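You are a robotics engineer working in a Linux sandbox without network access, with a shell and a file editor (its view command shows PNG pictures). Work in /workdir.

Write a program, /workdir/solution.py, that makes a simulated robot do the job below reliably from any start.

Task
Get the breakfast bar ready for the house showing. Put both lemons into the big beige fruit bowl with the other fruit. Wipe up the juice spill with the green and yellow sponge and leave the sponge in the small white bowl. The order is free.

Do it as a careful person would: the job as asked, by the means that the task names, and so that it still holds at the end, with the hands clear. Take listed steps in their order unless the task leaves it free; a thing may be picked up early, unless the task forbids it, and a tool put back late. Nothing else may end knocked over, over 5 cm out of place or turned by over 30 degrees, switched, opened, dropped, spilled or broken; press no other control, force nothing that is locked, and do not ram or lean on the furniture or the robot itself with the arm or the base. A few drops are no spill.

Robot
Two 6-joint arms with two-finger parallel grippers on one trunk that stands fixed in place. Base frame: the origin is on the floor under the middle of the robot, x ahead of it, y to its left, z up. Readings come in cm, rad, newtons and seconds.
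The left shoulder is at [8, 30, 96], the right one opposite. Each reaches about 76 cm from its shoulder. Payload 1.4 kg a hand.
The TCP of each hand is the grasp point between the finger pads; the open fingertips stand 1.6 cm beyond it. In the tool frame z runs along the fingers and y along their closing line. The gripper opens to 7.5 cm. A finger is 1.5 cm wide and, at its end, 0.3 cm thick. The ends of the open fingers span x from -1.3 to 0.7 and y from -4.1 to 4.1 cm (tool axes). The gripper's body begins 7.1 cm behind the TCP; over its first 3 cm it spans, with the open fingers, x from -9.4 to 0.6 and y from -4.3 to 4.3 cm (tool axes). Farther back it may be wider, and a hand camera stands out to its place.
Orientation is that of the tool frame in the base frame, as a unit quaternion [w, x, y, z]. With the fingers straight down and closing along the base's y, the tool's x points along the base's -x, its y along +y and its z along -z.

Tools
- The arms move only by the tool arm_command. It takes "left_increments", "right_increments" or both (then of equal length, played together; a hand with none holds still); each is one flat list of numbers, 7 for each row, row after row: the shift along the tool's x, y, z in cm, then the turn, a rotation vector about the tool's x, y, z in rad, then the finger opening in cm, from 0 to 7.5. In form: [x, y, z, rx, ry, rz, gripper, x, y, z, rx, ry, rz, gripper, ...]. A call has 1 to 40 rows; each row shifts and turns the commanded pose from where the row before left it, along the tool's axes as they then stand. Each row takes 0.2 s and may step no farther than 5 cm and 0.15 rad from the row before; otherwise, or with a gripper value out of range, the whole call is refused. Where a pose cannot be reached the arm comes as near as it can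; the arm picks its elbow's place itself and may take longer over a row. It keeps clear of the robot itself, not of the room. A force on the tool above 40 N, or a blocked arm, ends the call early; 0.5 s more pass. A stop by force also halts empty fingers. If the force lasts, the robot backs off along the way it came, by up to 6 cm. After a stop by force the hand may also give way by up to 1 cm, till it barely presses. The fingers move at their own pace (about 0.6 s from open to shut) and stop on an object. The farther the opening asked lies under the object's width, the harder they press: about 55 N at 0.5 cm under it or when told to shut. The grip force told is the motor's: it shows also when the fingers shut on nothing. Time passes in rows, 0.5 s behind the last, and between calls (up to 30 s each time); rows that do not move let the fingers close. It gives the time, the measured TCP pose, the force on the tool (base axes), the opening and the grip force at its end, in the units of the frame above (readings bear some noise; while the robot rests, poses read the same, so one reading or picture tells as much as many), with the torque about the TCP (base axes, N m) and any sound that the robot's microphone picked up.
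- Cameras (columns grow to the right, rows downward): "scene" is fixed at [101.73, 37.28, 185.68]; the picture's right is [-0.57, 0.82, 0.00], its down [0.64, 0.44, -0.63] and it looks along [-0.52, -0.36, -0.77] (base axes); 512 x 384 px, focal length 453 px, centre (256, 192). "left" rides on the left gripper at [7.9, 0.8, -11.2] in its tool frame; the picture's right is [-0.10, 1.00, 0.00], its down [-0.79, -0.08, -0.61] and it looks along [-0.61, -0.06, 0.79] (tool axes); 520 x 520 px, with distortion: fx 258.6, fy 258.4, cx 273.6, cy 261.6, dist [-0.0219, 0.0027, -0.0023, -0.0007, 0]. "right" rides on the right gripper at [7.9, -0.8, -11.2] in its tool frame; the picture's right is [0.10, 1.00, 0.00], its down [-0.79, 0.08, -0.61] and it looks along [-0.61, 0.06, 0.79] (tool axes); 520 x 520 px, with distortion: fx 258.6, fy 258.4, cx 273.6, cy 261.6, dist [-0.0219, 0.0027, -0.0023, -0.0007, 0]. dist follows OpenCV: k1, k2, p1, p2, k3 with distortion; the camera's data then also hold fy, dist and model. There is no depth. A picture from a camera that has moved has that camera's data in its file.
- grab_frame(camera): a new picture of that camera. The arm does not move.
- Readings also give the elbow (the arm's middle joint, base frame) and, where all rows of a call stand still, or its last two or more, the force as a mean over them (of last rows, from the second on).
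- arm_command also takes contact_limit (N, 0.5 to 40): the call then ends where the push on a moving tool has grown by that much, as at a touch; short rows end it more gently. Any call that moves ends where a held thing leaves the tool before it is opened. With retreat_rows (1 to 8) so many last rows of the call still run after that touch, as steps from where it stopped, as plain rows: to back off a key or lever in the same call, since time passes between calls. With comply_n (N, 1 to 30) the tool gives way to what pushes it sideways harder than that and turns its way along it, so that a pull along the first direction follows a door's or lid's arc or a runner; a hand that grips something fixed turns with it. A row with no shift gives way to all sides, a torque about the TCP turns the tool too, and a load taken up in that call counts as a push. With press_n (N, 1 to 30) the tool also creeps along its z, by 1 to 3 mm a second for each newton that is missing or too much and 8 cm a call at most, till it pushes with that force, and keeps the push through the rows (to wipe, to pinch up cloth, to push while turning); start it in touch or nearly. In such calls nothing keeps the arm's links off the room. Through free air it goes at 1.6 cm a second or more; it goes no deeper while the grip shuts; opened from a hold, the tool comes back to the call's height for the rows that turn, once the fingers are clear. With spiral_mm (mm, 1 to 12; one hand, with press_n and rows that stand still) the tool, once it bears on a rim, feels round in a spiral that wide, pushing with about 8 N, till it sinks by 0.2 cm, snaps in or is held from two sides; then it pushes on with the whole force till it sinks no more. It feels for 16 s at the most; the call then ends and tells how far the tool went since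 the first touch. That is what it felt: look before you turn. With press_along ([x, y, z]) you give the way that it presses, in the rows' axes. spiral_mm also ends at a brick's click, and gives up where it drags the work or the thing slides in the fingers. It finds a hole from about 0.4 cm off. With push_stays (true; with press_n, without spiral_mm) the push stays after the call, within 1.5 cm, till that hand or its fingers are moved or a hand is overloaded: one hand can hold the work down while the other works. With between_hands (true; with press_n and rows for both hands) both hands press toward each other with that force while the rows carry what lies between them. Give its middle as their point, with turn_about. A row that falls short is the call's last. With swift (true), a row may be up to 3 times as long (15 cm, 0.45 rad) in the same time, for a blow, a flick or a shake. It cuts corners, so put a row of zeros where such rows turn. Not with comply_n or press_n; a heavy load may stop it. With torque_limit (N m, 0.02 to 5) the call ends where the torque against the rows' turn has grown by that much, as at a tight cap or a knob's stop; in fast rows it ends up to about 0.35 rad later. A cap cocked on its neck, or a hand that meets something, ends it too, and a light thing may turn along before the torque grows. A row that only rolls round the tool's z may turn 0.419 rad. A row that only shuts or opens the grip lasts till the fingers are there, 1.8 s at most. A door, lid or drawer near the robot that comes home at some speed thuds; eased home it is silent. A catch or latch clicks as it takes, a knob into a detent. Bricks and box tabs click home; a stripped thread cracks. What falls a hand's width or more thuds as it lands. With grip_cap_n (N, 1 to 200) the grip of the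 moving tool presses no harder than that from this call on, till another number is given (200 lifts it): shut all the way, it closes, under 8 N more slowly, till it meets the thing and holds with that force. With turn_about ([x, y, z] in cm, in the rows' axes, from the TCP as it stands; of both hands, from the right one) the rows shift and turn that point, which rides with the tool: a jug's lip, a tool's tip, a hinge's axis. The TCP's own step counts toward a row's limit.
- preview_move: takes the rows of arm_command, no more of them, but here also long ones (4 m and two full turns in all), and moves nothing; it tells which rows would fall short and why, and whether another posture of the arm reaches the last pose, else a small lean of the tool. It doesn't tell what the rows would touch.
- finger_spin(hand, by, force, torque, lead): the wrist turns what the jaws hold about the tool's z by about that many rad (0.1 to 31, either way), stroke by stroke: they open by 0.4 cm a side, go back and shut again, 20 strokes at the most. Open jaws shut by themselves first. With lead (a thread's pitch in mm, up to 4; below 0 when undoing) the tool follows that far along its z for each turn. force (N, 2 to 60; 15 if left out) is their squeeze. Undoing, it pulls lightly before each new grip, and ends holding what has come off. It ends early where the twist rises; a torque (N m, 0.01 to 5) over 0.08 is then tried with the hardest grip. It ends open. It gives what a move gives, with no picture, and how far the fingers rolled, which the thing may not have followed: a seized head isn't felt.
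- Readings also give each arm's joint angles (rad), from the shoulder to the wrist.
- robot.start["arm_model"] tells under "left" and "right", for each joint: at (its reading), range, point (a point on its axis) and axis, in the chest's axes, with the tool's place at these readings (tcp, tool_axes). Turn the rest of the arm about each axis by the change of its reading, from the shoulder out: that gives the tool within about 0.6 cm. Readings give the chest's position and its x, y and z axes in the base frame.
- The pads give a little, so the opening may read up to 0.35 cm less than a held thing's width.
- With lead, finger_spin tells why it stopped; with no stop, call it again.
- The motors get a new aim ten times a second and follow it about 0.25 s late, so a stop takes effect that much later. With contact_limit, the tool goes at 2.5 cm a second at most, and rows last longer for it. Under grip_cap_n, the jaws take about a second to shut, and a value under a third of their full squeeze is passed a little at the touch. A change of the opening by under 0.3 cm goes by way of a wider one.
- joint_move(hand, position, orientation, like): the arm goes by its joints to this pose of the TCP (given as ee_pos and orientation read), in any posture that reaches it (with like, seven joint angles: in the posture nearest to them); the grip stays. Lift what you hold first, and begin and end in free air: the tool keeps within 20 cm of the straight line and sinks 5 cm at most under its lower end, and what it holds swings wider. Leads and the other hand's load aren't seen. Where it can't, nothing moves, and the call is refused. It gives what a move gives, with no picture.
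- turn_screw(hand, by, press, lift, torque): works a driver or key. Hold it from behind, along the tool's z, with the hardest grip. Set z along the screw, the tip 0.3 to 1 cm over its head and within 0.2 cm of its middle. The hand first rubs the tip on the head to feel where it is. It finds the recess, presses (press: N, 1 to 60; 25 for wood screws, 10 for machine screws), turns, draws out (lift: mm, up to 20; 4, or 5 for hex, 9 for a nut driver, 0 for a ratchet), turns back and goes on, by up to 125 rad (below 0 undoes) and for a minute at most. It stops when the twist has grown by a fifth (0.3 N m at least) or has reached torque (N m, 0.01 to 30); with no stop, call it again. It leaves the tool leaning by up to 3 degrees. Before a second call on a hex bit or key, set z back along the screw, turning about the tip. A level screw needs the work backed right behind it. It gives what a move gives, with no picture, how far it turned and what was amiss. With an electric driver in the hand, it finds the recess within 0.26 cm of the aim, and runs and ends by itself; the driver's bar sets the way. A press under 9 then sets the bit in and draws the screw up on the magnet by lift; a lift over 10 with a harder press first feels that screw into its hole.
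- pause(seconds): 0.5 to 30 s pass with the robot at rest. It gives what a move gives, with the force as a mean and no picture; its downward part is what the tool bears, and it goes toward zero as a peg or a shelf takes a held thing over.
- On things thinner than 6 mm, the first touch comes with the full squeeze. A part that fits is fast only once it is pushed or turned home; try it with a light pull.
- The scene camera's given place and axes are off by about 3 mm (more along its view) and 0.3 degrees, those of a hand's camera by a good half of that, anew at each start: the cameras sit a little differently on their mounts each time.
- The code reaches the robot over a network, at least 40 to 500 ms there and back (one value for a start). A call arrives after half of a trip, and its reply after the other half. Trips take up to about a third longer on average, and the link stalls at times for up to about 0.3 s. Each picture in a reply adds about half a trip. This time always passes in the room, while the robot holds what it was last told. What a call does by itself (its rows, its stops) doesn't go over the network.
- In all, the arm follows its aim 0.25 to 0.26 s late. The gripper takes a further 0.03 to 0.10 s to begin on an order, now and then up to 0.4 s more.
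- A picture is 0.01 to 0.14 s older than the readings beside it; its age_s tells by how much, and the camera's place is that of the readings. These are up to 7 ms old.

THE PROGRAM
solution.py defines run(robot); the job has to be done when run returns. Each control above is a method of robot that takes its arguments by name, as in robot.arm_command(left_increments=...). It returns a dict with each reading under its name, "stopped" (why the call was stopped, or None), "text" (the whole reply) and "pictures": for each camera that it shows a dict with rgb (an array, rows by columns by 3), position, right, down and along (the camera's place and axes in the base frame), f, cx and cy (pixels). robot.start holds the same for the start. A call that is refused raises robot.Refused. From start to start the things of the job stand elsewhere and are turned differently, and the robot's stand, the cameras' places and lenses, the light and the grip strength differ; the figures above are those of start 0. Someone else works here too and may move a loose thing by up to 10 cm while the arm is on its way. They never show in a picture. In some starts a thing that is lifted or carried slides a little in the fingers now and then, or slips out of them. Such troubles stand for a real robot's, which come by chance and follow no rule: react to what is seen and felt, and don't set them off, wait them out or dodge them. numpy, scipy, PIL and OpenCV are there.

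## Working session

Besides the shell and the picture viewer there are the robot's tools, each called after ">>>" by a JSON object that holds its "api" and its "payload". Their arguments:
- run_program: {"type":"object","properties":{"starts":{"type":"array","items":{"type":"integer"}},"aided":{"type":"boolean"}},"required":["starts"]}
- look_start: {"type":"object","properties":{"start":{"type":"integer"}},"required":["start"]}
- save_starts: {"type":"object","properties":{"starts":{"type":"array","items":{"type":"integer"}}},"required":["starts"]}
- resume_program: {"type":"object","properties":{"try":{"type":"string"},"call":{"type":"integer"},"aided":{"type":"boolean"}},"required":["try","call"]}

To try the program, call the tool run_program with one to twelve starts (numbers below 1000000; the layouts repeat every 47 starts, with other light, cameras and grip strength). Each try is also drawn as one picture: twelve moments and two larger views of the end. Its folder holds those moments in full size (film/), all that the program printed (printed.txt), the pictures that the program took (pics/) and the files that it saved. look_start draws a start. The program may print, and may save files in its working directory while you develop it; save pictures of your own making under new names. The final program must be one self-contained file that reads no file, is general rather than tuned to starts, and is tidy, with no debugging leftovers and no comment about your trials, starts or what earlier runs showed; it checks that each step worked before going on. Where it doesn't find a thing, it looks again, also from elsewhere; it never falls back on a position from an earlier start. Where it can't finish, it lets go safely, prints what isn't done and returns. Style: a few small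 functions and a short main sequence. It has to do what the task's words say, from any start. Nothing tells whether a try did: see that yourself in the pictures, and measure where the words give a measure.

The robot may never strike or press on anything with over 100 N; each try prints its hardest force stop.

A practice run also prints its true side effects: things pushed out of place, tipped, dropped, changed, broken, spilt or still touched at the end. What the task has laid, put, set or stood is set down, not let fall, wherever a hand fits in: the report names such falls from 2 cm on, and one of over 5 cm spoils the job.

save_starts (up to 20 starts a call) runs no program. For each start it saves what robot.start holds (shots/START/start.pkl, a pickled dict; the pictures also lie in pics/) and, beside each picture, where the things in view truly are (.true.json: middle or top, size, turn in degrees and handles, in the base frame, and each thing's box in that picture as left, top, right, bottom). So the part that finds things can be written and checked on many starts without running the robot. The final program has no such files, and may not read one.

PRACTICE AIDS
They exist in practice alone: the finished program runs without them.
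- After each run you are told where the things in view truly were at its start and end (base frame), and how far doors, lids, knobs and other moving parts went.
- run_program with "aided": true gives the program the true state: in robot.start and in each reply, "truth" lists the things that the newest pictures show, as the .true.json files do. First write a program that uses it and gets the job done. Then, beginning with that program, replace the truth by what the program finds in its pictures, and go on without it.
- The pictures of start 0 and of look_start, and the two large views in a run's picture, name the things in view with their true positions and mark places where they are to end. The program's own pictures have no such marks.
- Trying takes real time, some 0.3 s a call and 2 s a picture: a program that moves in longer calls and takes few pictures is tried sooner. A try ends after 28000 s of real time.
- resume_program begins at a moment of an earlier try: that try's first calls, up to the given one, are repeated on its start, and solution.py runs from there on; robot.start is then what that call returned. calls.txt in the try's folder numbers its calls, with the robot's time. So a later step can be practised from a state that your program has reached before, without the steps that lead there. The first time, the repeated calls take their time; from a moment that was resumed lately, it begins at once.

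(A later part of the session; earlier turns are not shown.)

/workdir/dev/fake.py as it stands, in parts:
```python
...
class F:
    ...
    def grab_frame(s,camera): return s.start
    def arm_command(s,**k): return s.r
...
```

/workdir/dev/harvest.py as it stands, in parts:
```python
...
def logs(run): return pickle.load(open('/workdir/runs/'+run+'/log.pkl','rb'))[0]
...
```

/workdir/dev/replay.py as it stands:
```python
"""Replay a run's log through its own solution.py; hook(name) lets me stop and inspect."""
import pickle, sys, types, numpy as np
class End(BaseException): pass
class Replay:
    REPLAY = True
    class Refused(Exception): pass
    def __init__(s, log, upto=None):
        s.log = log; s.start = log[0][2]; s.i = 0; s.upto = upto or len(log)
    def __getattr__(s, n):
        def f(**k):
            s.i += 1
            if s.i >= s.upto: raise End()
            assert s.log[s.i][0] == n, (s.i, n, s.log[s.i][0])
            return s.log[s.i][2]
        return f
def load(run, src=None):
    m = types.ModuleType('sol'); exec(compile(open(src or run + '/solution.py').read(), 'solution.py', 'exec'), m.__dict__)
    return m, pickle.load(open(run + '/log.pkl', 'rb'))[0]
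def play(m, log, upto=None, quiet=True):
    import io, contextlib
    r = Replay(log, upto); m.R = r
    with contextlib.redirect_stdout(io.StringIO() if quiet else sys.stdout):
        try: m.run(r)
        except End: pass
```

```bash
cd /workdir; cat dev/main.py | sed -n 620,1200p
```

```text
    for _ in range(2):
        inner = feet[:, None] + 0.8 * radius * RING[::4] + height * UP
        colour = (sum(view.at(view.masks[name] & view.free, inner).sum(1) for view in views)
                  / (1 + sum(view.at(view.free, inner).sum(1) for view in views)))
        feet, colour = feet[colour > 0.25], colour[colour > 0.25]
        if not len(feet):
            return None
        rims = feet[:, None] + radius * RING + height * UP
        seen = np.array([view.at(view.free, rims) for view in views])
        scores = ((seen * [view.edge_fit(rims) for view in views]).sum((0, 2)) / (10 + seen.sum((0, 2)))
                  + 0.3 * colour + 0.2 * (norm(feet - known, axis=1) < 2))
        foot = feet[scores.argmax()]
        feet = (feet[np.argsort(scores)[-40:], None] + grid(span(0.6, 0.2), span(0.6, 0.2), [0])).reshape(-1, 3)
    note("dish", name, foot, scores.max(), len(views))
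    return foot if scores.max() > (0.6 if name == "fruit bowl" else 0.68) else None


def find_dish(bar, views, name, within=np.inf):
    """Note where a dish stands, within a distance of its known place; give its foot as a list of one or none."""
    feet, known = bar_grid([0], 1.0), bar.dishes.get(name, np.inf)
    foot = find_rim(views, name, feet[norm(feet - known, axis=1) <= within], known)
    if foot is None:
        return []
    if norm(foot - known) > 2 or (len(views) > 2 and name != "fruit bowl"):  # few views or a wavy rim blur small shifts
        bar.dishes[name] = foot
        if name == "fruit bowl":
            bar.fruit, bar.laid = bar.fruit[:0], []
    return [bar.dishes[name]]


def find_balls(bar, views, mask, middles, radius, least_score):
    """Middles of round things, picked from candidates by their colour and their outline in all views."""
    middles = middles[share(bar, views, mask, middles) > 0.6]
    votes, counts = np.zeros(len(middles)), 6
    for view in views:
        sight = unit(middles - view.eye)[:, None]
        across = unit(np.cross(sight, view.pose[:3, 0]))
        ring = radius * (RING[::2, :1] * across + RING[::2, 1:2] * np.cross(sight, across))
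        outline, inner = middles[:, None] + ring, middles[:, None] + 0.8 * ring
        seen = view.sees(bar, outline)
        votes = votes + (seen * (view.edge_fit(outline) - 1.5 * ~view.at(view.masks[mask], inner))).sum(1)
        counts = counts + seen.sum(1)
    scores, found = votes / counts, []
    eyes = np.array([[view.eye] for view in views])
    unclaimed = np.array([view.sees(bar, middles) & view.at(view.masks[mask], middles) for view in views])
    while scores.max(initial=-np.inf) > least_score:
        found.append(middles[scores.argmax()])
        note("ball", mask, found[-1], scores.max())
        unclaimed &= norm(np.cross(unit(middles - eyes), found[-1] - eyes), axis=-1) > 3.8
        scores[(norm(middles - found[-1], axis=1) < 1.7 * radius) | ~unclaimed.any(0)] = -np.inf
    return np.reshape(found, (-1, 3))


def fit_outline(bar, views, shape, guesses, play, others=(), tolerance=0.35):
    """The pose, near one of the guesses, at which a shape fills its outline in all views; or None.

    play is how freely it may shift and turn about its own axes; others are the middles of its likes.
    """
    middle, outlines = guesses[0][:3, 3], []
    for view in views:
        mask = view.masks[shape.name]
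        pixels = np.argwhere(mask & ~ndimage.binary_erosion(mask) & (view.free > 0))[::2, ::-1].astype(float)
        rays = view.rays(pixels)
        misses = np.array([norm(np.cross(point - view.eye, rays), axis=1) for point in [middle, *others]])
        points = view.eye + rays * norm(middle - view.eye)
        keep = ((misses[0] < norm(shape.skin, axis=1).max() + 1.5) & (misses.argmin(0) == 0)
                & ~bar.hides(view.eye, points + 0.15 * (points - middle) * [1, 1, 0]))
        outlines.append((view, pixels[keep] @ RING[:, :2].T, (middle - view.eye) @ view.pose[:3, 2] / view.lens[0, 0]))
    if sum(len(extents) for _, extents, _ in outlines) < 20:
        return None

    sight = unit(middle - views[0].eye) * (len(views) == 1)  # a single view tells little about depth

    def moved(x, guess):
        shift = guess[:3, :3] @ (x[:3] * play[:3])
        return pose(shift - sight * (shift @ sight)) @ guess @ pose([0, 0, 0], Rotation.from_rotvec(x[3:] * play[3:]).as_matrix())

    def misfit(x, guess):
        skin = placed(moved(x, guess), shape.skin)
        return np.concatenate([0.3 * x] + [scale * (0.5 + (extents - (view.project(skin) @ RING[:, :2].T).max(0)).max(1))
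                                           for view, extents, scale in outlines])

    fits = [least_squares(misfit, np.zeros(6), args=(guess,), loss="soft_l1", f_scale=0.1, max_nfev=30) for guess in guesses]
    fit, guess = min(zip(fits, guesses), key=lambda pair: pair[0].cost)
    note("fit", shape.name, moved(fit.x, guess)[:3, 3], moved(fit.x, guess)[:3, 0], len(fit.fun), np.percentile(abs(fit.fun), [50, 70, 90]), fit.x * play)
    return moved(fit.x, guess) if np.percentile(abs(fit.fun), 70) < tolerance else None


def find_lemons(bar, views):
    """Poses of the lemons that lie on the counter or on the plate."""
    middles = bar_grid([2.9, 3.6], 0.5)
    middles = find_balls(bar, views, "lemon", middles[~bar.inside("fruit bowl", middles + 2 * UP)], 3.0, 0.1)[:2]
    fits = [fit_outline(bar, views, lemon_shape(), pose(middle, turn("Z", [[0], [1], [2]])), [2, 2, 1, 0.01, 0.3, 2],
                        np.delete(middles, i, 0)) for i, middle in enumerate(middles)]
    return [pose(middle) if fit is None else fit for middle, fit in zip(middles, fits)]


def find_sponge(bar, views):
    """The pose of the sponge, on whichever side it lies on the counter or in the small bowl, as a list of one or none."""
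    for view in views:
        view.blank_out(np.vstack([bar.fruit] + [[*lemon[:3, 3], 4.2] for lemon in bar.loose["lemon"]]))
    points = bar_grid([2 * SPONGE_HALF[2]], 0.4)
    points = points[(bar.inland(points) > -3) & ~bar.inside("fruit bowl", points + UP)]
    if "small bowl" in bar.dishes:
        points[bar.inside("small bowl", points + 9 * UP), 2] += 2.4
    points = densest(points[share(bar, views, "sponge", points) > 0.6], 7, 50)
    if not len(points):
        return []
    (x, y), (length, width), angle = cv2.minAreaRect(points[:, :2].astype(np.float32))
    sides = turn("ZXZ", grid([np.radians(angle + 90 * (width > length))], [0, np.pi / 2], [0, 1, 2]))
    guesses = pose(grid([x], [y], np.median(points[:, 2]) + (abs(sides[:, 2]) - 2 * UP) @ SPONGE_HALF), sides)
    fit = fit_outline(bar, views, sponge_shape(SPONGE_HALF), guesses, [2, 2, 1, 0.1, 0.1, 0.5])
    sponge, bar.shapes["sponge"] = upright(guesses[0] if fit is None else fit)
    return [sponge]


def upright(sponge):
    """The sponge's pose and shape, with its axes renamed so that z points up."""
    upward = abs(sponge[2, :3]).argmax()
    order = [*np.delete([0, 1, 2], upward), upward]
    along, up = sponge[:3, order[0]], sponge[:3, upward] * np.sign(sponge[2, upward])
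    return pose(sponge[:3, 3], np.array([along, np.cross(up, along), up]).T), sponge_shape(SPONGE_HALF[order])


def wet_points(bar, views, mask):
    """Points of the counter that have the colour of juice."""
    points = bar_grid([0], 0.3)
    points = points[bar.inland(points) > 5]
    return points[share(bar, views, mask, points) > 0.45]


def juice_left(bar):
    """Points about the wiped spill that still look wet or can't be seen; at first even a faint smear counts."""
    wiped = np.vstack(bar.wiped)
    views = bar.look_at(wiped.mean(0), radius=6)
    for view in views:
        view.free[view.masks["sponge"] | view.masks["glare"] & ~view.masks["spill"]] = 0
    unseen = ~np.any([view.sees(bar, bar.spill) for view in views], 0)
    wet = wet_points(bar, views, "smear" if len(bar.wiped) <= 3 else "spill")
    note("left over", unseen.sum(), len(wet), (cdist(wet, wiped).min(1) < 4).sum())
    return np.vstack([bar.spill[unseen], wet[cdist(wet, wiped).min(1) < 4]])


def find(bar, views, name):
    """Note a thing where the pictures show it; give its places."""
    if name in WALLS:
        places = find_dish(bar, views, name)
    elif name in bar.loose:
        bar.loose[name] = (find_lemons if name == "lemon" else find_sponge)(bar, views)
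        places = [at[:3, 3] for at in bar.loose[name]]
    else:
        bar.spill = densest(wet_points(bar, views, name), 12, 60)
        places = [bar.spill.mean(0)] if len(bar.spill) else []
        note("spill", len(bar.spill), places, np.ptp(bar.spill, axis=0) if places else "")
    bar.last_seen[name] = places
    return places


def search(bar, name, count=2):
    """Pictures close on a thing: look where it was last seen or seems to be, then all over the bar."""
    elsewhere = sorted(grid([48, 68], span(50, 25), [TOP]), key=lambda point: norm(point - bar.arm.base))
    places, visited = [*bar.last_seen.get(name, []), *elsewhere], []
    while places:
        place = places.pop(0)
        if sum(norm(place - other) < 4 for other in visited) < 2:
            visited.append(place)
            views = bar.look_at(place + (0.6 * WALLS[name][-1, 1] * UP if name in WALLS else 0), count=count)
            found = find(bar, views, name)
            if any(norm(point - place) < 7 for point in found):
                return views
            places[:0] = found
    raise Missing(f"no {name} is to be seen")


def rest_heights(bar, points, radius, fruit):
    """Where a ball let down at each point first touches the fruit bowl or the fruit."""
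    radii, heights = np.arange(0, WALLS["fruit bowl"][-1, 0], 0.1), np.arange(25, 0, -0.1)
    touching = wall_distance("fruit bowl", grid(radii, [0], heights)).reshape(len(radii), -1) < radius
    rest = TOP + np.interp(norm(points[:, :2] - bar.dishes["fruit bowl"][:2], axis=1), radii, heights[touching.argmax(1)])
    for ball in fruit:
        room = (ball[3] + radius) ** 2 - norm(points[:, :2] - ball[:2], axis=1) ** 2
        rest = np.maximum(rest, np.where(room > 0, ball[2] + np.sqrt(room.clip(0)), 0))
    return np.c_[points[:, :2], rest]


def find_fruit(bar, views):
    """Note the fruit in the fruit bowl; give the number of lemons among it."""
    spots = bar.dishes["fruit bowl"] + grid(span(14, 0.4), span(14, 0.4), [0])
    spots = spots[norm(spots - bar.dishes["fruit bowl"], axis=1) < 14]
    layers = (rest_heights(bar, spots, LEMON_RADIUS, []) + np.arange(-0.5, 12, 0.5)[:, None, None] * UP).reshape(-1, 3)
    lemons = find_balls(bar, views, "lemon", layers[layers[:, 2] < TOP + 18], 3.0, 0.0)[:2]
    layers = (rest_heights(bar, spots, FRUIT_RADIUS, []) + span(0.7, 0.7)[:, None, None] * UP).reshape(-1, 3)
    others = find_balls(bar, views, "fruit", layers[cdist(layers, lemons).min(1, initial=99) > 5.5], FRUIT_RADIUS, 0.12)
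    before = bar.fruit[bar.fruit[:, 3] == FRUIT_RADIUS, :3]
    hidden = before[cdist(before, np.vstack([others, lemons])).min(1, initial=99) > 5.5]
    bar.fruit = np.vstack([np.insert(np.vstack([others, hidden]), 3, FRUIT_RADIUS, 1), np.insert(lemons, 3, 3.3, 1)])
    return len(lemons)


def count_lemons(bar):
    """The number of lemons in the fruit bowl; where a laid one is missed, look closer and keep its place free."""
    count = find_fruit(bar, search(bar, "fruit bowl"))
    for place in bar.laid:
        if count < len(bar.laid):
            count = find_fruit(bar, bar.look_at(place, radius=3))
    if count < len(bar.laid):
        bar.fruit = np.vstack([bar.fruit, np.insert(bar.laid, 3, LEMON_RADIUS, 1)])
    return count


# ---------------------------------------------------------------- planning

def roomiest(arm, poses, costs, opening, trouble, load=None):
    """Of tool poses with their costs, the best that the hand can go into and out of."""
    order = cheapest(costs + barred(~arm.reaches(poses) | ~arm.reaches(backed(poses, 7))), trouble)
    totals = np.full(len(poses), np.inf)
    for part in np.array_split(order, len(order) // 1000 + 1)[:40]:
        if costs[part[0]] < totals.min():
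            ways = ways_in(poses[part])
            gaps = arm.bar.clearance(arm.body(ways, hand_balls(opening))).min(0)
            totals[part] = costs[part] + 3 * lack(gaps, 1) ** 2 + barred(gaps < -0.2)
            if load is not None:
                gaps = arm.bar.clearance(placed(ways, load)).min(0)
                totals[part] += 5 * lack(gaps, 0) ** 2 + barred(gaps < -0.5)
    best = cheapest(totals, trouble)[0]
    note("plan", costs[best], totals[best], poses[best, :3, 3], "y", poses[best, :3, 1], "z", poses[best, :3, 2], "gap", arm.bar.clearance(placed(poses[best], hand_balls(opening))))
    return poses[best]


def lemon_grasp(arm, lemon):
    """The grasp across a lemon's waist that has the most room."""
    poses = pose(lemon[:3, 3], arm.attitudes(lemon[:3, 3], 0.1)) @ pose([0.3, 0, 0])
    closing = poses[:, :3, 1]
    costs = (12 * (closing @ lemon[:3, 0]) ** 2 + 6 * closing[:, 2] ** 2 + 2 * (poses[:, 2, 2] + 0.85) ** 2
             + 0.1 * arm.joints(poses)[:, 5] ** 2)
    return roomiest(arm, poses, costs + barred(costs > 6), OPEN, "there is no way to grip the lemon")


def lemon_release(arm):
    """The tool pose that lays the held lemon into a low hollow between the fruit."""
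    bar, steps = arm.bar, span(14.5, 0.25)
    rests = rest_heights(bar, bar.dishes["fruit bowl"] + grid(steps, steps, [0]), LEMON_RADIUS, bar.fruit)
    heights = rests[:, 2].reshape(len(steps), -1)
    hollows = rests[(heights == ndimage.minimum_filter(heights, 17)).ravel() & (rests[:, 2] < TOP + 14.5)]
    hollows = hollows[np.argsort(norm(hollows - arm.base, axis=1))[:8]]
    note("hollows", (hollows - bar.dishes["fruit bowl"]).round(1).tolist())
    shifts = grid(span(0.8, 0.8), span(0.8, 0.8), [0.1, 0.6, 1.1, 1.6, 2.2, 3])
    aims = (hollows[:, None] + shifts)[:, :, None]
    poses = pose(aims, arm.attitudes(bar.dishes["fruit bowl"], 0.25)) @ pose(-arm.hold[:3, 3])
    costs = (norm(shifts, axis=1)[:, None] ** 2 + 0.3 * (hollows[:, 2, None, None] - TOP - 11) ** 2
             + 4 * poses[..., 2, 1] ** 2 + 2 * (poses[..., 2, :3] @ arm.hold[:3, 0]) ** 2)
    level = abs(poses[..., 2, 1]) < 0.6
    return roomiest(arm, poses[level], costs[level], loosened(arm), "there is no room in the fruit bowl", arm.load())


def zigzag(arm, hold, heading):
    """Tool poses that lead the sponge flat to and fro over the spill, as near as the room allows, and their cost."""
    spill, sponge = arm.bar.spill, arm.bar.shapes["sponge"]
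    sway = 1.4 if len(arm.bar.wiped) < 2 else 0  # room for the fingers to stray, given up for a stubborn rest
    balls = np.vstack([hand_balls(sponge.grip + sway), placed(hold, sponge.balls)])
    frame = pose(spill.mean(0), arm.facing(spill.mean(0)) @ turn("Z", heading))
    low, high = np.percentile(placed(np.linalg.inv(frame), spill), [0, 100], axis=0)
    size = np.maximum((high - low) / 2 + [0, 0.7, 0], [3, 2, 0])
    lanes = np.linspace(-1, 1, 2 + int(1.4 * size[1] / sponge.half[1]))
    aims = (low + high) / 2 + size * [(end * (-1) ** i, lane, 0) for i, lane in enumerate(lanes) for end in (-1, 0, 1)]

    def tools(spots):
        return frame @ pose(spots) @ np.linalg.inv(hold)

    steps = span(10, 0.7)
    spots = grid(steps, steps, sponge.half[2:])
    gaps = arm.bar.clearance(arm.body(tools(spots), balls), floor=False)
    free = (gaps > 0.7) & arm.reaches(tools(spots), 0.5) & arm.reaches(backed(tools(spots), 7), 0.5)
    costs = (3 * (((spots - aims[:, None]) / sponge.half)[..., :2] ** 4).sum(-1) + 0.5 * lack(gaps, 2) ** 2
             + barred(~main_parts(free.reshape(len(steps), -1), 0.5).ravel()))
    corners = spots[costs.argmin(1)]
    between = arm.bar.clearance(arm.body(tools(np.linspace(corners[:-1], corners[1:], 8)), balls), floor=False)
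    return tools(corners), costs.min(1).mean() + 0.2 * heading ** 2 + barred(between.min() < 0.2)


def strokes(arm, hold):
    """The cheapest zigzag of all headings, and its cost."""
    return min((zigzag(arm, hold, heading) for heading in span(1.2, 0.15)), key=lambda plan: plan[1])


def sponge_holds(arm):
    """Poses of the sponge in the tool frame, for grips with more and more lean, and the cost of wiping with each."""
    leans = np.arange(0.2, 1.0, 0.06)
    heights = arm.bar.shapes["sponge"].half[2] - 2.25 + 1.6 * np.cos(leans) + 0.7 * np.sin(leans)
    holds = np.linalg.inv(pose(heights[:, None] * UP, turn("Y", -leans[:, None]) @ FINGERS_DOWN))
    return holds, np.array([strokes(arm, hold)[1] if len(arm.bar.spill) else 0 for hold in holds])


def sponge_grasp(arm, sponge):
    """The grasp from which the sponge can also be led flat over the spill, or else the surest one."""
    holds, wiping = sponge_holds(arm)
    camera_heights = placed(np.linalg.inv(holds), CAMERA[None])[:, 0, 2] + arm.bar.shapes["sponge"].half[2]
    costs = (holds[:, 2, 2] + 0.85) ** 2 + 0.3 * lack(camera_heights, 6) ** 2 + wiping.clip(max=wiping.min() + 6)
    turns = grid([0, np.pi], span(0.2, 0.1), span(0.2, 0.1))
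    poses = sponge @ pose([0, 0, 0], turn("ZXZ", turns))[:, None] @ np.linalg.inv(holds)
    costs = costs + 60 * norm(turns[:, 1:], axis=1, keepdims=True) ** 2
    return roomiest(arm, poses.reshape(-1, 4, 4), costs.ravel(), OPEN, "there is no way to grip the sponge")


def sponge_rest(arm, wanted):
    """The tool pose that lays the held sponge on a dry, roomy spot where it can be taken with the wanted hold."""
    bar, spots = arm.bar, bar_grid(arm.held.half[2:], 2.0)
    spots = spots[(bar.inland(spots) > 7) & (cdist(spots, bar.spill).min(1) > 7), None]
    places = pose(spots, arm.facing(bar.spill.mean(0)) @ turn("Z", span(0.6, 0.3)[:, None])).reshape(-1, 4, 4)
    ways = ways_in(places @ np.linalg.inv(wanted))
    gaps = bar.clearance(arm.body(ways, hand_balls(OPEN), placed(wanted, arm.held.balls)), floor=False).min(0)
    costs = lack(gaps, 3) + 0.1 * norm((places - arm.taken_at)[:, :3, 3], axis=1) + barred(~arm.reaches(ways).all(0))
    return roomiest(arm, places @ np.linalg.inv(arm.hold), costs, loosened(arm), "there is no room to lay the sponge")


def sponge_release(arm):
    """The tool pose that lays the held sponge flat and low into the small bowl."""
    foot = arm.bar.dishes["small bowl"]
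    shifts = grid(span(1, 1), span(1, 1), arm.held.half[2] + np.arange(2.4, 5, 0.5))[:, None]
    poses = pose(foot + shifts, arm.attitudes(foot, 0.2)) @ pose(-arm.hold[:3, 3])
    costs = shifts[..., 2] + 0.4 * norm(shifts[..., :2], axis=-1) ** 2 - 3 * (poses[..., 2, :3] @ arm.hold[:3, 2]) ** 2
    level = abs(poses[..., 2, 1]) < 0.3
    return roomiest(arm, poses[level], costs[level], loosened(arm), "there is no room in the small bowl", arm.load())


def loosened(arm):
    """The opening that just frees the held thing."""
    return min(OPEN, arm.opening + (1.2 if arm.held.name == "lemon" else 3.5))


# ---------------------------------------------------------------- taking and setting down

def check_bowls(bar, views):
    """Trouble if the pictures show that a bowl has been moved."""
    for name, foot in list(bar.dishes.items()):
        if name != "plate" and find_dish(bar, views, name, within=13) and norm(bar.dishes[name] - foot) > 2:
            bar.last_seen[name] = [bar.dishes[name]]
            raise Trouble(f"the {name} is no longer where it was")


def approach(arm, goal):
    """Stop short of a pose, and check from there how the load sits and where the bowls stand."""
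    stops = np.array([backed(goal, distance) for distance in (7, 10)])
    gaps = arm.bar.clearance(arm.body(stops))
    arm.travel(stops[(gaps.clip(0, 3) * arm.reaches(stops)).argmax()])
    view = arm.look()
    if arm.held:
        seen = fit_outline(arm.bar, [view], arm.held, [arm.tool() @ arm.hold], [0.5, 0.5, 0.5, 0.01, 0.05, 0.05], tolerance=0.17)
        if seen is not None:
            note("hold", arm.hold[:3, 3], (np.linalg.inv(arm.tool()) @ seen)[:3, 3])
            arm.hold[[0, 2], 3] = (np.linalg.inv(arm.tool()) @ seen)[[0, 2], 3]
    check_bowls(arm.bar, [view.blank_out(placed(arm.tool(), arm.load())), arm.bar.scene_view()])
    return view


def squared(hold):
    """A thing's pose in the tool frame once the pads have centred it and set it square."""
    return pose(hold[:3, 3] * [1, 0, 1], turn("Y", np.arctan2(hold[0, 2], hold[2, 2])))


def take(arm, shape, thing, grasp, play):
    """Come up to a thing, aim again by the hand camera, grip it and lift it."""
    others = [other[:3, 3] for other in arm.bar.loose[shape.name]]
    arm.bar.last_seen[shape.name] = [thing[:3, 3], *others]
    arm.bar.use(arm)
    for distance in (3.2, 0):
        view = approach(arm, grasp) if distance else arm.look()
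        seen = fit_outline(arm.bar, [view], shape, [thing], play, others)
        if seen is None or norm((seen - thing)[:3, 3]) > 1.5:
            raise Trouble(f"the {shape.name} is no longer where it was")
        thing, grasp = seen, pose((seen - thing)[:3, 3]) @ grasp
        if arm.reach(backed(grasp, distance), limit=2 + distance / 4) > 1.1:
            raise Trouble(f"the hand is held up on its way to the {shape.name}")
    arm.set_grip(shape.grip)
    if not arm.gripping:
        arm.set_grip(OPEN)
        raise Trouble(f"the fingers missed the {shape.name}")
    arm.held, arm.hold, arm.taken_at = shape, squared(np.linalg.inv(arm.tool()) @ thing), grasp
    arm.bar.last_seen[shape.name] = others
    arm.reach(backed(grasp, 7))


def take_lemon(bar):
    """Pick up the nearest lemon that a hand can grip."""
    find(bar, search(bar, "lemon", 3), "plate")
    lemons = bar.loose["lemon"]
    choices = [(arm, lemon) for arm in bar.arms for lemon in lemons]
    for arm, lemon in sorted(choices, key=lambda choice: norm(choice[1][:3, 3] - choice[0].base)):
        bar.loose["lemon"] = [other for other in lemons if other is not lemon]
        try:
            grasp = lemon_grasp(arm, lemon)
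        except Trouble:
            continue
        return take(arm, bar.shapes["lemon"], lemon, grasp, [0.3, 0.3, 0.3, 0.01, 0.02, 0.02])
    raise Trouble("neither hand can grip the lemon")


def take_sponge(bar):
    search(bar, "sponge")
    sponge = bar.loose["sponge"].pop()
    goal = bar.spill.mean(0) if len(bar.spill) else bar.dishes["small bowl"]
    arm = min(bar.arms, key=lambda arm: max(norm(goal - arm.base), norm(sponge[:3, 3] - arm.base)))
    take(arm, bar.shapes["sponge"], sponge, sponge_grasp(arm, sponge), [0.3, 0.3, 0.3, 0.003, 0.003, 0.02])


def set_down(arm, release):
    """Lower the held thing to where a tool pose was to bring it, open the fingers and draw back."""
    planned = arm.hold[:3, 3].copy()
    approach(arm, release)
    release = release @ pose(planned - arm.hold[:3, 3])
    arm.reach(backed(release, 2.5), limit=3)
    arm.reach(release, limit=1.3, step=0.5)
    check_bowls(arm.bar, [arm.bar.scene_view()])
    opening, arm.held = loosened(arm), None
    arm.set_grip(opening)
    arm.reach(backed(release, 7))
    arm.set_grip(OPEN)


def give_up_poor_hold(arm, cost):
    """If another hold would wipe at a much lower cost, lay the sponge down to be taken anew."""
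    holds, costs = sponge_holds(arm)
    if cost >= costs.min() + POOR_HOLD:
        rest = sponge_rest(arm, holds[costs.argmin()])
        set_down(arm, rest)
        arm.bar.last_seen["sponge"] = [rest[:3, 3]]
        raise Trouble("the spill cannot be reached with this hold")


def wipe(arm, depth):
    """Lead the held sponge over the spill and back again; the soft arm presses it by aiming a depth too low."""
    path, cost = strokes(arm, arm.hold)
    note("strokes", np.arccos(-arm.hold[2, 2]), cost, path[0, :3, 1], str((placed(path, arm.hold[None, :3, 3])[:, 0, :2] - arm.bar.spill.mean(0)[:2]).round(1).tolist()).replace(" ", ""))
    if cost >= POOR_HOLD:
        give_up_poor_hold(arm, cost)
    first = arm.bar.clearance(arm.body(ways_in(path)), floor=False).min(0).clip(max=2.5).argmax()
    start, pressed = path[first], pose(-depth * UP) @ [*path[first:], *path[::-1], *path[:first + 1]]
    approach(arm, start)
    arm.reach(backed(start, 2), limit=3)
    arm.bar.wiped.append(arm.bar.spill)
    arm.follow(arm.joints(np.array([start, *pressed, start, backed(start, 7)])), step=1.2)


# ---------------------------------------------------------------- the job
# Each step looks at how things stand, and either says that it is done or does one round of work.

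def get_ready(bar):
    """Raise the hands, calibrate each on its side of the fruit bowl, and note what stands where."""
    find(bar, [bar.scene], "fruit bowl")
    for arm in bar.arms:
        arm.rise()
    if not find(bar, [bar.scene, bar.scene_view()], "fruit bowl"):
        search(bar, "fruit bowl")
    views = []
    for arm in bar.arms:
        bar.use(arm)
        views += arm.look_at(bar.dishes["fruit bowl"] + [-8, 30 * arm.side, 0], 12, 3)
    views.append(bar.scene_view())
    for name in ("small bowl", "plate", "lemon", "sponge", "spill"):
        find(bar, views, name)
    if not all(arm.calibrated for arm in bar.arms):
        raise Trouble("a hand camera cannot make out the counter")
    if "small bowl" not in bar.dishes:
        with suppress(Missing):
            search(bar, "small bowl")
    bar.floor = TOP
    return True


def put_away_lemons(bar):
    count = count_lemons(bar)
    if not bar.arm.held:
        if count == 2 and not any(find(bar, bar.look_at(place), "lemon") for place in bar.last_seen["lemon"]):
            return True
        take_lemon(bar)
    release = lemon_release(bar.arm)
    set_down(bar.arm, release)
    bar.laid = [(release @ bar.arm.hold)[:3, 3], *bar.laid[:1]]
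    return False


def wipe_up_spill(bar):
    if bar.wiped:
        bar.spill = juice_left(bar)
        if len(bar.spill) < (4 if len(bar.wiped) > 1 else 1):
            return True
    elif not bar.arm.held:
        search(bar, "spill")
    search(bar, "small bowl")
    if not bar.arm.held:
        take_sponge(bar)
    wipe(bar.arm, min(1.2 + len(bar.wiped), 3.5))
    return False


def put_away_sponge(bar):
    bar.spill = bar.spill[:0]
    views = search(bar, "small bowl")
    if not bar.arm.held:
        if any(bar.inside("small bowl", place) and place[2] < TOP + 7 for place in find(bar, views, "sponge")):
            return True
        take_sponge(bar)
    set_down(bar.arm, sponge_release(bar.arm))
    return False


def free_hands(bar):
    """Put back what a hand still holds, and draw both hands away from the things."""
    if bar.arm.held:
        set_down(bar.arm, bar.arm.taken_at)
    for arm in bar.arms:
        arm.park()
    return True


def persist(bar, step, rounds=12):
    """Repeat a step till it is done; after trouble the working hand first backs off."""
    troubled = False
    while rounds > 0:
        rounds -= 1
        try:
            note("=====", step.__name__)
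            if troubled:
                troubled = False
                with suppress(Trouble):
                    bar.arm.back_off()
            if step(bar):
                return True
        except (Trouble, bar.robot.Refused, ValueError, LookupError, cv2.error) as trouble:
            print("Trouble:", trouble)
            note("" if isinstance(trouble, Trouble) else __import__("traceback").format_exc())
            troubled = True
            rounds -= 4 if isinstance(trouble, Missing) else 0
    return False


def run(robot):
    bar = Bar(robot)
    ready = persist(bar, get_ready, 3)
    lemons = ready and persist(bar, put_away_lemons)
    free = persist(bar, free_hands, 3)
    spill = ready and free and persist(bar, wipe_up_spill)
    sponge = ready and free and persist(bar, put_away_sponge)
    free = persist(bar, free_hands, 3)
    parts = {"both lemons in the fruit bowl": lemons, "spill wiped up": spill,
             "sponge in the small bowl": sponge, "hands clear": free}
    for part, done in parts.items():
        print("Done:" if done else "NOT DONE:", part)
```

```bash
cd /workdir; cat dev/pv.py; ls runs/036_start1613/pics | tail -60 | head -50; sed -n 175,200p runs/036_start1613/calls.txt | cut -c1-200
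```

```text
import sys; sys.path.insert(0,'/workdir/dev')
from harvest import *
import cv2
L=logs(sys.argv[1]); ims=[]
for i in range(int(sys.argv[2]),int(sys.argv[3])):
    if L[i][0]=='grab_frame':
        p=list(L[i][2]['pictures'].values())[0]; im=np.zeros((520,520,3),np.uint8); im[:p['rgb'].shape[0],:p['rgb'].shape[1]]=p['rgb']
        cv2.putText(im,str(i),(5,20),0,0.7,(0,255,255)); ims.append(im)
sheet(ims,min(4,len(ims)),440)
177_right.json
177_right.png
188_right.json
188_right.png
189_scene.json
189_scene.png
200_right.json
200_right.png
203_right.json
203_right.png
204_scene.json
204_scene.png
207_right.json
207_right.png
210_right.json
210_right.png
211_scene.json
211_scene.png
214_right.json
214_right.png
215_scene.json
215_scene.png
220_scene.json
220_scene.png
229_right.json
229_right.png
233_right.json
233_right.png
234_scene.json
234_scene.png
237_right.json
237_right.png
240_right.json
240_right.png
241_scene.json
241_scene.png
244_right.json
244_right.png
247_right.json
247_right.png
248_scene.json
248_scene.png
251_right.json
251_right.png
252_scene.json
252_scene.png
257_right.json
257_right.png
265_right.json
265_right.png
175 352.5 s grab_frame
176 354.6 s grab_frame
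177 359.8 s arm_command
178 361.1 s pause
179 361.3 s grab_frame
180 369.3 s arm_command
181 370.6 s pause
182 370.9 s grab_frame
183 372.3 s grab_frame
184 377.6 s arm_command
185 378.9 s pause
186 379.1 s grab_frame
187 381.1 s grab_frame
188 384.1 s arm_command
189 385.3 s arm_command
190 386.5 s arm_command
191 388.7 s arm_command
192 389.0 s grab_frame
193 390.4 s arm_command
194 392.2 s pause
195 394.7 s arm_command
196 396.1 s arm_command
197 397.0 s arm_command
198 398.8 s pause
199 404.4 s arm_command
200 405.6 s pause
```

```bash
cd /workdir; sed -n 318,342p dev/main.py; python dev/pv.py 036_start1613 182 204; cat dev/harvest.py | head -60
```

```text
        self.dishes = {}
        self.shapes = {"lemon": lemon_shape(), "sponge": sponge_shape(SPONGE_HALF)}
        self.loose = {"lemon": [], "sponge": []}
        self.fruit = np.zeros((0, 4))
        self.spill = np.zeros((0, 3))
        self.last_seen = {}
        self.laid = []  # where lemons were let go in the fruit bowl, the last one first
        self.wiped = []  # the spill as it was before each wipe
        self.floor = TOP + 7  # the hands stay above this till the bar has been surveyed

    def clearance(self, balls, floor=True):
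        """The least gap between each set of balls and the things, with or without the counter."""
        points = balls[..., :3].reshape(-1, 3)
        things = np.vstack([self.fruit] + [placed(at, self.shapes[name].balls) for name in self.loose for at in self.loose[name]])
        gaps = [points[:, 2] - floor * self.floor, (cdist(things[:, :3], points) - things[:, 3:]).min(0, initial=99)]
        gaps += [wall_distance(name, points - foot) for name, foot in self.dishes.items()]
        return (np.min(gaps, 0).reshape(balls.shape[:-1]) - balls[..., 3]).min(-1)

    def headroom(self, balls):
        """How far each set of balls stays above anything that may stand unseen on the counter."""
        return (balls[..., 2] - balls[..., 3]).min(-1) - TOP - (7 if "fruit bowl" in self.dishes else 17)

    def inland(self, points):
        """How far points lie beyond the counter's near edge."""
        return points[..., :2] @ self.edge[:2] - self.edge[2]
"""Replay a run and store the inputs of the finders for offline work."""
import sys; sys.path.insert(0,'/workdir/dev')
from replay import *
import copy, time
def harvest(run):
    m,log=load('/workdir/runs/'+run)
    rec=[]; B=[]
    init=m.Bar.__init__
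    def bi(s,r): init(s,r); B.append(s)
    m.Bar.__init__=bi
    vi=m.View.__init__
    def v_init(s,p): vi(s,p); s.call=m.R.i; s.picture=p
    m.View.__init__=v_init
    def snap():
        b=B[0]; return dict(dishes=dict(b.dishes),edges=b.edges,fruit=b.fruit.copy(),spill=b.spill.copy(),held=b.arm.held and b.arm.held.name,tool=b.arm.tool(),loose=copy.deepcopy(b.loose),truth=log[m.R.i][2].get('truth'),call=m.R.i)
    def sv(vs): return [dict(picture=v.picture,pose=v.pose.copy(),free=np.packbits(v.free),call=v.call) for v in vs]
    def wrap(name,vi):
        f0=getattr(m,name)
        def f(*a,**k):
            s=snap(); r=f0(*a,**k)
            rec.append(dict(fn=name,views=sv(a[vi]),args=[getattr(x,'name',x) for x in a[vi+1:]],result=r,bar=s,fruit=B[0].fruit.copy(),run=run)); return r
        setattr(m,name,f)
    for n,i in (('find_rim',0),('fit_outline',1),('find_lemons',1),('find_sponge',1),('wet_points',1),('find_fruit',1)): wrap(n,i)
    play(m,log)
    pickle.dump(rec,open('/workdir/runs/'+run+'/rec.pkl','wb'))
    print(run,len(rec),m.R.i,len(log))
def module():
    m=types.ModuleType('cur'); m.note=lambda *a: None
    exec(compile(open('/workdir/dev/main.py').read(),'main.py','exec'),m.__dict__); return m
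def revive(m,r):
    b=m.Bar.__new__(m.Bar); b.__dict__.update(copy.deepcopy(r['bar'])); vs=[]; b.shapes={'lemon':m.lemon_shape(),'sponge':m.sponge_shape(m.SPONGE_HALF)}
    if 'edges' in r['bar']:
        e=r['bar']['edges']; xs=np.arange(0,140,0.5); b.edge=np.array([1,0,xs[-(np.c_[xs,xs*0]@e[:,:2].T+e[:,2]).max(1)>0].min()])
    for d in r['views']:
        v=m.View(d['picture']); v.pose=d['pose']; v.free=np.unpackbits(d['free']).reshape(v.free.shape); v.call=d['call']; vs.append(v)
    return b,vs
def recs(run): return pickle.load(open('/workdir/runs/'+run+'/log.pkl','rb'))[1]
def logs(run): return pickle.load(open('/workdir/runs/'+run+'/log.pkl','rb'))[0]
def overlay(m,v,mask,pts=None):
    import cv2
    im=v.rgb.copy(); M=v.masks[mask]
    im[M&~m.ndimage.binary_erosion(M)]=(255,0,255)
    im[v.free==0]=im[v.free==0]*0.6
    if pts is not None:
        for p in v.project(np.reshape(pts,(-1,3))): cv2.circle(im,p.clip(-9,999).astype(int).tolist(),1,(0,0,255),-1)
    out=np.zeros((520,520,3),np.uint8); out[:im.shape[0],:im.shape[1]]=im
    cv2.putText(out,str(v.call),(5,15),0,0.5,(0,255,255)); return out
def sheet(ims,cols,size=400,path='/tmp/m.png'):
    import cv2
    ims=[cv2.resize(i,(size,size),interpolation=cv2.INTER_AREA) for i in ims]
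    ims+=[0*ims[0]]*(-len(ims)%cols)
    cv2.imwrite(path,np.vstack([np.hstack(ims[i:i+cols]) for i in range(0,len(ims),cols)])[...,::-1])
np.set_printoptions(precision=2,suppress=True,linewidth=200)
if __name__=='__main__':
    for r in sys.argv[1:]: harvest(r)
```

View /tmp/m.png

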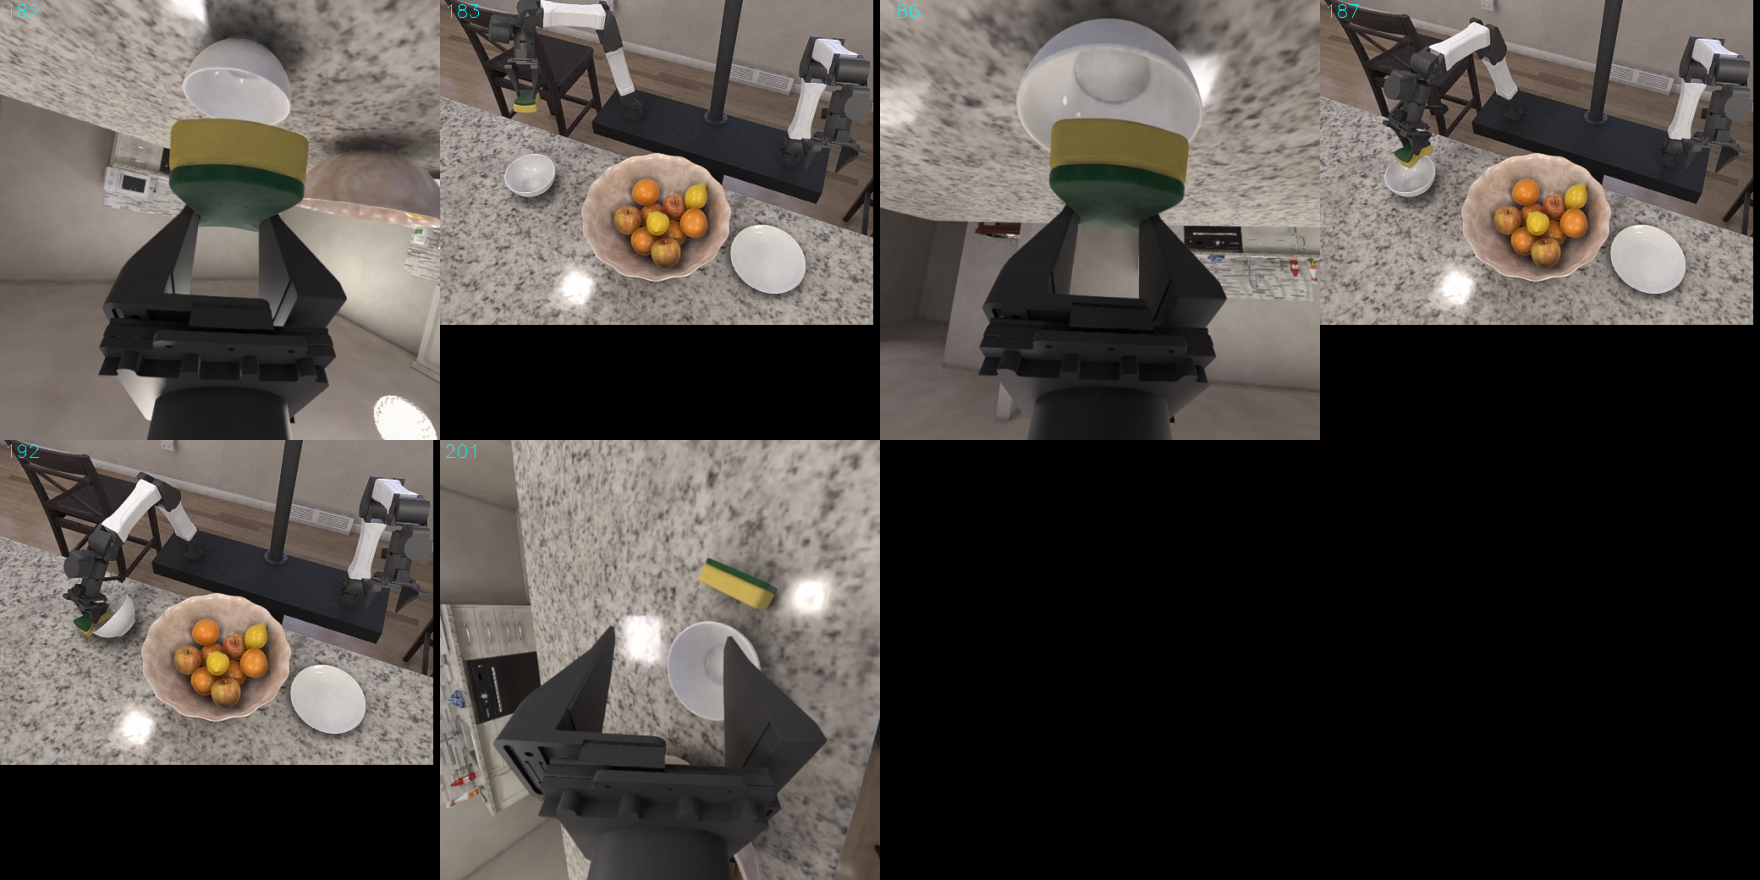

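```bash
cd /workdir; cat dev/build.sh; cat > solution.py <<'EOF'
def run(robot):
    print(robot.start["right_ee_pos"], robot.start["right_ft_force"])
    robot.grab_frame(camera="right")
    r = robot.grab_frame(camera="scene")
    print([t for t in r.get("truth", []) if "bowl" in str(t)][:3])
EOF
python - <<'EOF'
import sys; sys.path.insert(0,'/workdir/dev')
from harvest import *
L=logs('036_start1613')
for i in range(183,196):
    r=L[i][2]
    print(i,L[i][0],r.get('t'),r.get('right_ee_pos'),r.get('right_ft_force'),r.get('stopped'), [l for l in r['text'].split('\n') if 'sound' in l or 'heard' in l])
EOF
```

```text
#!/bin/bash
cd /workdir
if [ "$1" = final ]; then grep -v -E '^\s*note\(' dev/main.py > solution.py; else cat dev/main.py dev/z_debug.py > solution.py; fi
python -m py_compile solution.py && python -m pyflakes solution.py 2>/dev/null; wc -l solution.py
183 grab_frame None None None None []
184 arm_command 377.6 [51.14, -40.1, 106.92] [-3.7, 0.4, -0.2] None []
185 pause 378.9 [51.14, -40.07, 106.92] [-1.2, 0.0, 0.9] None []
186 grab_frame None None None None []
187 grab_frame None None None None []
188 arm_command 384.1 [54.64, -41.12, 101.12] [-0.7, 0.1, 4.1] None []
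189 arm_command 385.3 [54.82, -41.31, 100.47] [-7.2, 0.6, 1.0] None []
190 arm_command 386.5 [54.69, -41.48, 100.25] [-1.8, -0.6, 3.8] None []
191 arm_command 388.7 [53.97, -41.47, 96.08] [-3.8, -0.6, 0.2] None []
192 grab_frame None None None None []
193 arm_command 390.4 [53.46, -40.59, 95.66] [-1.5, -0.2, 1.8] None []
194 pause 392.2 [53.36, -40.52, 95.61] [-0.8, 0.3, 1.6] None []
195 arm_command 394.7 [52.4, -40.05, 101.51] [-0.1, 0.1, -2.9] None []
```

>>> {"api": "resume_program", "payload": {"try": "036_start1613", "call": 188, "aided": true}}

```text
start 1613: the program ran to its end; ended at 385 s after 2 calls; force stops 0; side effects: cereal bowl was pushed out of place; sponge is still touched; picture: runs/037_start1613/film.png
truly, at the start (base frame, cm): lemon middle [45.2, 33.7, 96.2], turned 63.0 degrees; fruit bowl middle [57.0, 1.0, 100.5], turned 90.0 degrees; lemon middle [54.5, 31.8, 95.8], turned 140.0 degrees; sponge middle [40.8, -24.9, 94.1]; cereal bowl middle [54.3, -41.3, 95.9], turned -69.0 degrees; side plate middle [51.0, 31.0, 93.5], turned 90.0 degrees; orange middle [52.8, 10.1, 101.6], turned -53.0 degrees
truly, at the end (base frame, cm): lemon middle [46.6, 8.4, 104.2], turned 47.0 degrees; fruit bowl middle [57.0, 1.0, 100.5], turned 90.0 degrees; lemon middle [57.3, 1.6, 102.6], turned 108.0 degrees; sponge middle [54.5, -41.4, 100.6]; cereal bowl middle [52.9, -32.2, 95.9], turned -55.0 degrees; side plate middle [51.0, 31.0, 93.5], turned 90.0 degrees; apple middle [57.9, -6.9, 99.6], turned -100.0 degrees; orange middle [49.1, -5.5, 101.8], turned 22.0 degrees; orange middle [53.0, 10.2, 101.6], turned -51.0 degrees; apple middle [49.4, 3.8, 100.0], turned -153.0 degrees; orange middle [53.5, -1.5, 97.5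], turned 132.0 degrees; orange middle [60.8, -0.6, 97.6], turned 167.0 degrees; orange middle [56.0, 5.4, 97.7], turned 90.0 degrees
[54.63, -41.11, 101.13] [-0.2, 0.2, 3.4]
[{'name': 'fruit bowl', 'centre': [57.0, 1.0, 100.5], 'size': [37.2, 36.3, 16.1], 'yaw': 90.0, 'tilt': 0, 'foot_top_z': [92.5, 108.6]}, {'name': 'cereal bowl', 'centre': [52.9, -32.2, 95.9], 'size': [15.0, 14.8, 6.8], 'yaw': -55.0, 'tilt': 0, 'foot_top_z': [92.5, 99.4]}]
```

```bash
cd /workdir; ls runs/037_start1613 runs/037_start1613/film runs/037_start1613/pics | head -40; python - <<'EOF'
import sys; sys.path.insert(0,'/workdir/dev')
from harvest import *
L=logs('036_start1613')
for i in (188,189,190,191):
    print(L[i][1])
rows=L[188][1]['right_increments']
open('/workdir/solution.py','w').write(f'''
import numpy as np
def run(robot):
    rows = np.reshape({rows}, (-1, 7))
    def look():
        r = robot.grab_frame(camera="right")
        print([(t["name"], t["centre"], t.get("yaw"), t.get("tilt"), t.get("foot_top_z")) for t in r.get("truth", []) if t["name"] in ("cereal bowl", "sponge")])
    look()
    robot.pause(seconds=2)
    look()
    for row in rows:
        r = robot.arm_command(right_increments=row.tolist())
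        print(r["t"], r["right_ee_pos"], r["right_ft_force"])
        look()
''')
EOF
```

```text
runs/037_start1613:
calls.txt
film
film.png
pics
printed.txt
solution.py

runs/037_start1613/film:
00_0s.png
01_19s.png
02_54s.png
03_75s.png
04_96s.png
05_121s.png
06_153s.png
07_185s.png
08_227s.png
09_268s.png
10_345s.png
11_385s.png

runs/037_start1613/pics:
224_right.json
224_right.png
225_scene.json
225_scene.png
{'right_increments': [0.1463, -0.0475, 0.8829, 0.001592, -0.000432, -0.000148, 4.095, 0.1692, -0.0468, 0.8754, 0.001591, -0.000432, -0.000148, 4.095, 0.1919, -0.046, 0.8673, 0.001591, -0.000433, -0.000147, 4.095, 0.2143, -0.0453, 0.8585, 0.001591, -0.000433, -0.000146, 4.095, 0.2364, -0.0445, 0.8491, 0.001591, -0.000433, -0.000146, 4.095, 0.2582, -0.0438, 0.839, 0.001591, -0.000433, -0.000145, 4.095, 0.2796, -0.0431, 0.8283, 0.001591, -0.000433, -0.000144, 4.095, 0.3007, -0.0424, 0.817, 0.001591, -0.000433, -0.000144, 4.095, 0.3214, -0.0417, 0.805, 0.001591, -0.000434, -0.000143, 4.095]}
{'right_increments': [0.6015, -0.0307, 0.3163, 0.001852, 0.019817, -0.001489, 4.095, 0.5978, -0.0295, 0.3166, 0.001835, 0.019819, -0.001522, 4.095]}
{'right_increments': [0.505, 0.0307, 0.0514, -0.003229, 0.020039, -0.001099, 4.095, 0.5025, 0.0313, 0.0518, -0.003258, 0.020035, -0.001011, 4.095]}
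{'right_increments': [0.2644, 0.0416, 0.3462, -0.001995, 0.006176, 0.000501, 4.095, 0.2657, 0.0407, 0.3451, -0.00199, 0.006178, 0.000513, 4.095, 0.267, 0.0397, 0.3441, -0.001984, 0.00618, 0.000525, 4.095, 0.2683, 0.0388, 0.343, -0.001979, 0.006182, 0.000537, 4.095, 0.2696, 0.0378, 0.3419, -0.001973, 0.006183, 0.000549, 4.095, 0.2709, 0.0369, 0.3408, -0.001968, 0.006185, 0.000561, 4.095, 0.2722, 0.0359, 0.3397, -0.001962, 0.006187, 0.000573, 4.095]}
```

>>> {"api": "resume_program", "payload": {"try": "036_start1613", "call": 187, "aided": true}}

```text
start 1613: the program ran to its end; ended at 397 s after 21 calls; force stops 0; side effects: sponge is still touched; picture: runs/038_start1613/film.png
truly, at the start (base frame, cm): lemon middle [45.2, 33.7, 96.2], turned 63.0 degrees; fruit bowl middle [57.0, 1.0, 100.5], turned 90.0 degrees; lemon middle [54.5, 31.8, 95.8], turned 140.0 degrees; sponge middle [40.8, -24.9, 94.1]; cereal bowl middle [54.3, -41.3, 95.9], turned -69.0 degrees; side plate middle [51.0, 31.0, 93.5], turned 90.0 degrees; orange middle [52.8, 10.1, 101.6], turned -53.0 degrees
truly, at the end (base frame, cm): lemon middle [46.6, 8.4, 104.2], turned 47.0 degrees; fruit bowl middle [57.0, 1.0, 100.5], turned 90.0 degrees; lemon middle [57.3, 1.6, 102.6], turned 108.0 degrees; sponge middle [54.5, -41.4, 100.6]; cereal bowl middle [53.3, -32.2, 95.9], turned -62.0 degrees; side plate middle [51.0, 31.0, 93.5], turned 90.0 degrees; apple middle [57.9, -6.9, 99.6], turned -100.0 degrees; orange middle [49.1, -5.5, 101.8], turned 22.0 degrees; orange middle [53.0, 10.2, 101.6], turned -51.0 degrees; apple middle [49.4, 3.8, 100.0], turned -153.0 degrees; orange middle [53.5, -1.5, 97.5], turned 132.0 degrees; orange middle [60.8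, -0.6, 97.6], turned 167.0 degrees; orange middle [56.0, 5.4, 97.7], turned 90.0 degrees
[('sponge', [51.1, -40.3, 106.1], None, None, None), ('cereal bowl', [54.3, -41.3, 95.9], -69.0, 0, [92.5, 99.3])]
[('sponge', [51.1, -40.3, 106.1], None, None, None), ('cereal bowl', [54.3, -41.3, 95.9], -69.0, 0, [92.5, 99.3])]
385.8 [51.62, -40.2, 106.29] [4.6, -1.9, 4.2]
[('sponge', [51.6, -40.4, 105.4], None, None, None), ('cereal bowl', [54.3, -41.3, 95.9], -69.0, 0, [92.5, 99.3])]
387.1 [51.98, -40.28, 105.49] [-0.8, -0.3, 1.4]
[('sponge', [51.9, -40.5, 104.7], None, None, None), ('cereal bowl', [54.3, -41.3, 95.9], -69.0, 0, [92.5, 99.3])]
388.4 [52.31, -40.42, 104.67] [3.2, -0.7, 3.6]
[('sponge', [52.3, -40.6, 103.9], None, None, None), ('cereal bowl', [54.3, -41.3, 95.9], -69.0, 0, [92.5, 99.3])]
389.8 [52.66, -40.47, 103.78] [-6.1, 1.3, -1.8]
[('sponge', [52.6, -40.8, 103.0], None, None, None), ('cereal bowl', [53.7, -33.9, 95.9], -69.0, 0, [92.5, 99.3])]
391.2 [53.02, -40.56, 103.1] [-2.3, 0.5, 1.0]
[('sponge', [52.9, -40.9, 102.3], None, None, None), ('cereal bowl', [53.6, -32.2, 95.9], -69.0, 0, [92.5, 99.3])]
392.7 [53.3, -40.69, 102.17] [0.8, -0.9, 1.1]
[('sponge', [53.2, -40.9, 101.4], None, None, None), ('cereal bowl', [53.6, -32.2, 95.9], -69.0, 0, [92.5, 99.3])]
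394.1 [53.72, -40.8, 101.6] [4.0, -1.9, 4.7]
[('sponge', [53.6, -41.1, 100.9], None, None, None), ('cereal bowl', [53.6, -32.2, 95.9], -69.0, 0, [92.5, 99.3])]
395.4 [54.11, -40.92, 101.37] [0.8, -0.4, 4.4]
[('sponge', [54.0, -41.2, 100.8], None, None, None), ('cereal bowl', [53.5, -32.2, 95.9], -67.0, 0, [92.5, 99.3])]
396.8 [54.61, -41.23, 101.04] [3.5, -0.9, 5.1]
[('sponge', [54.5, -41.4, 100.6], None, None, None), ('cereal bowl', [53.3, -32.2, 95.9], -62.0, 1, [92.4, 99.4])]
```

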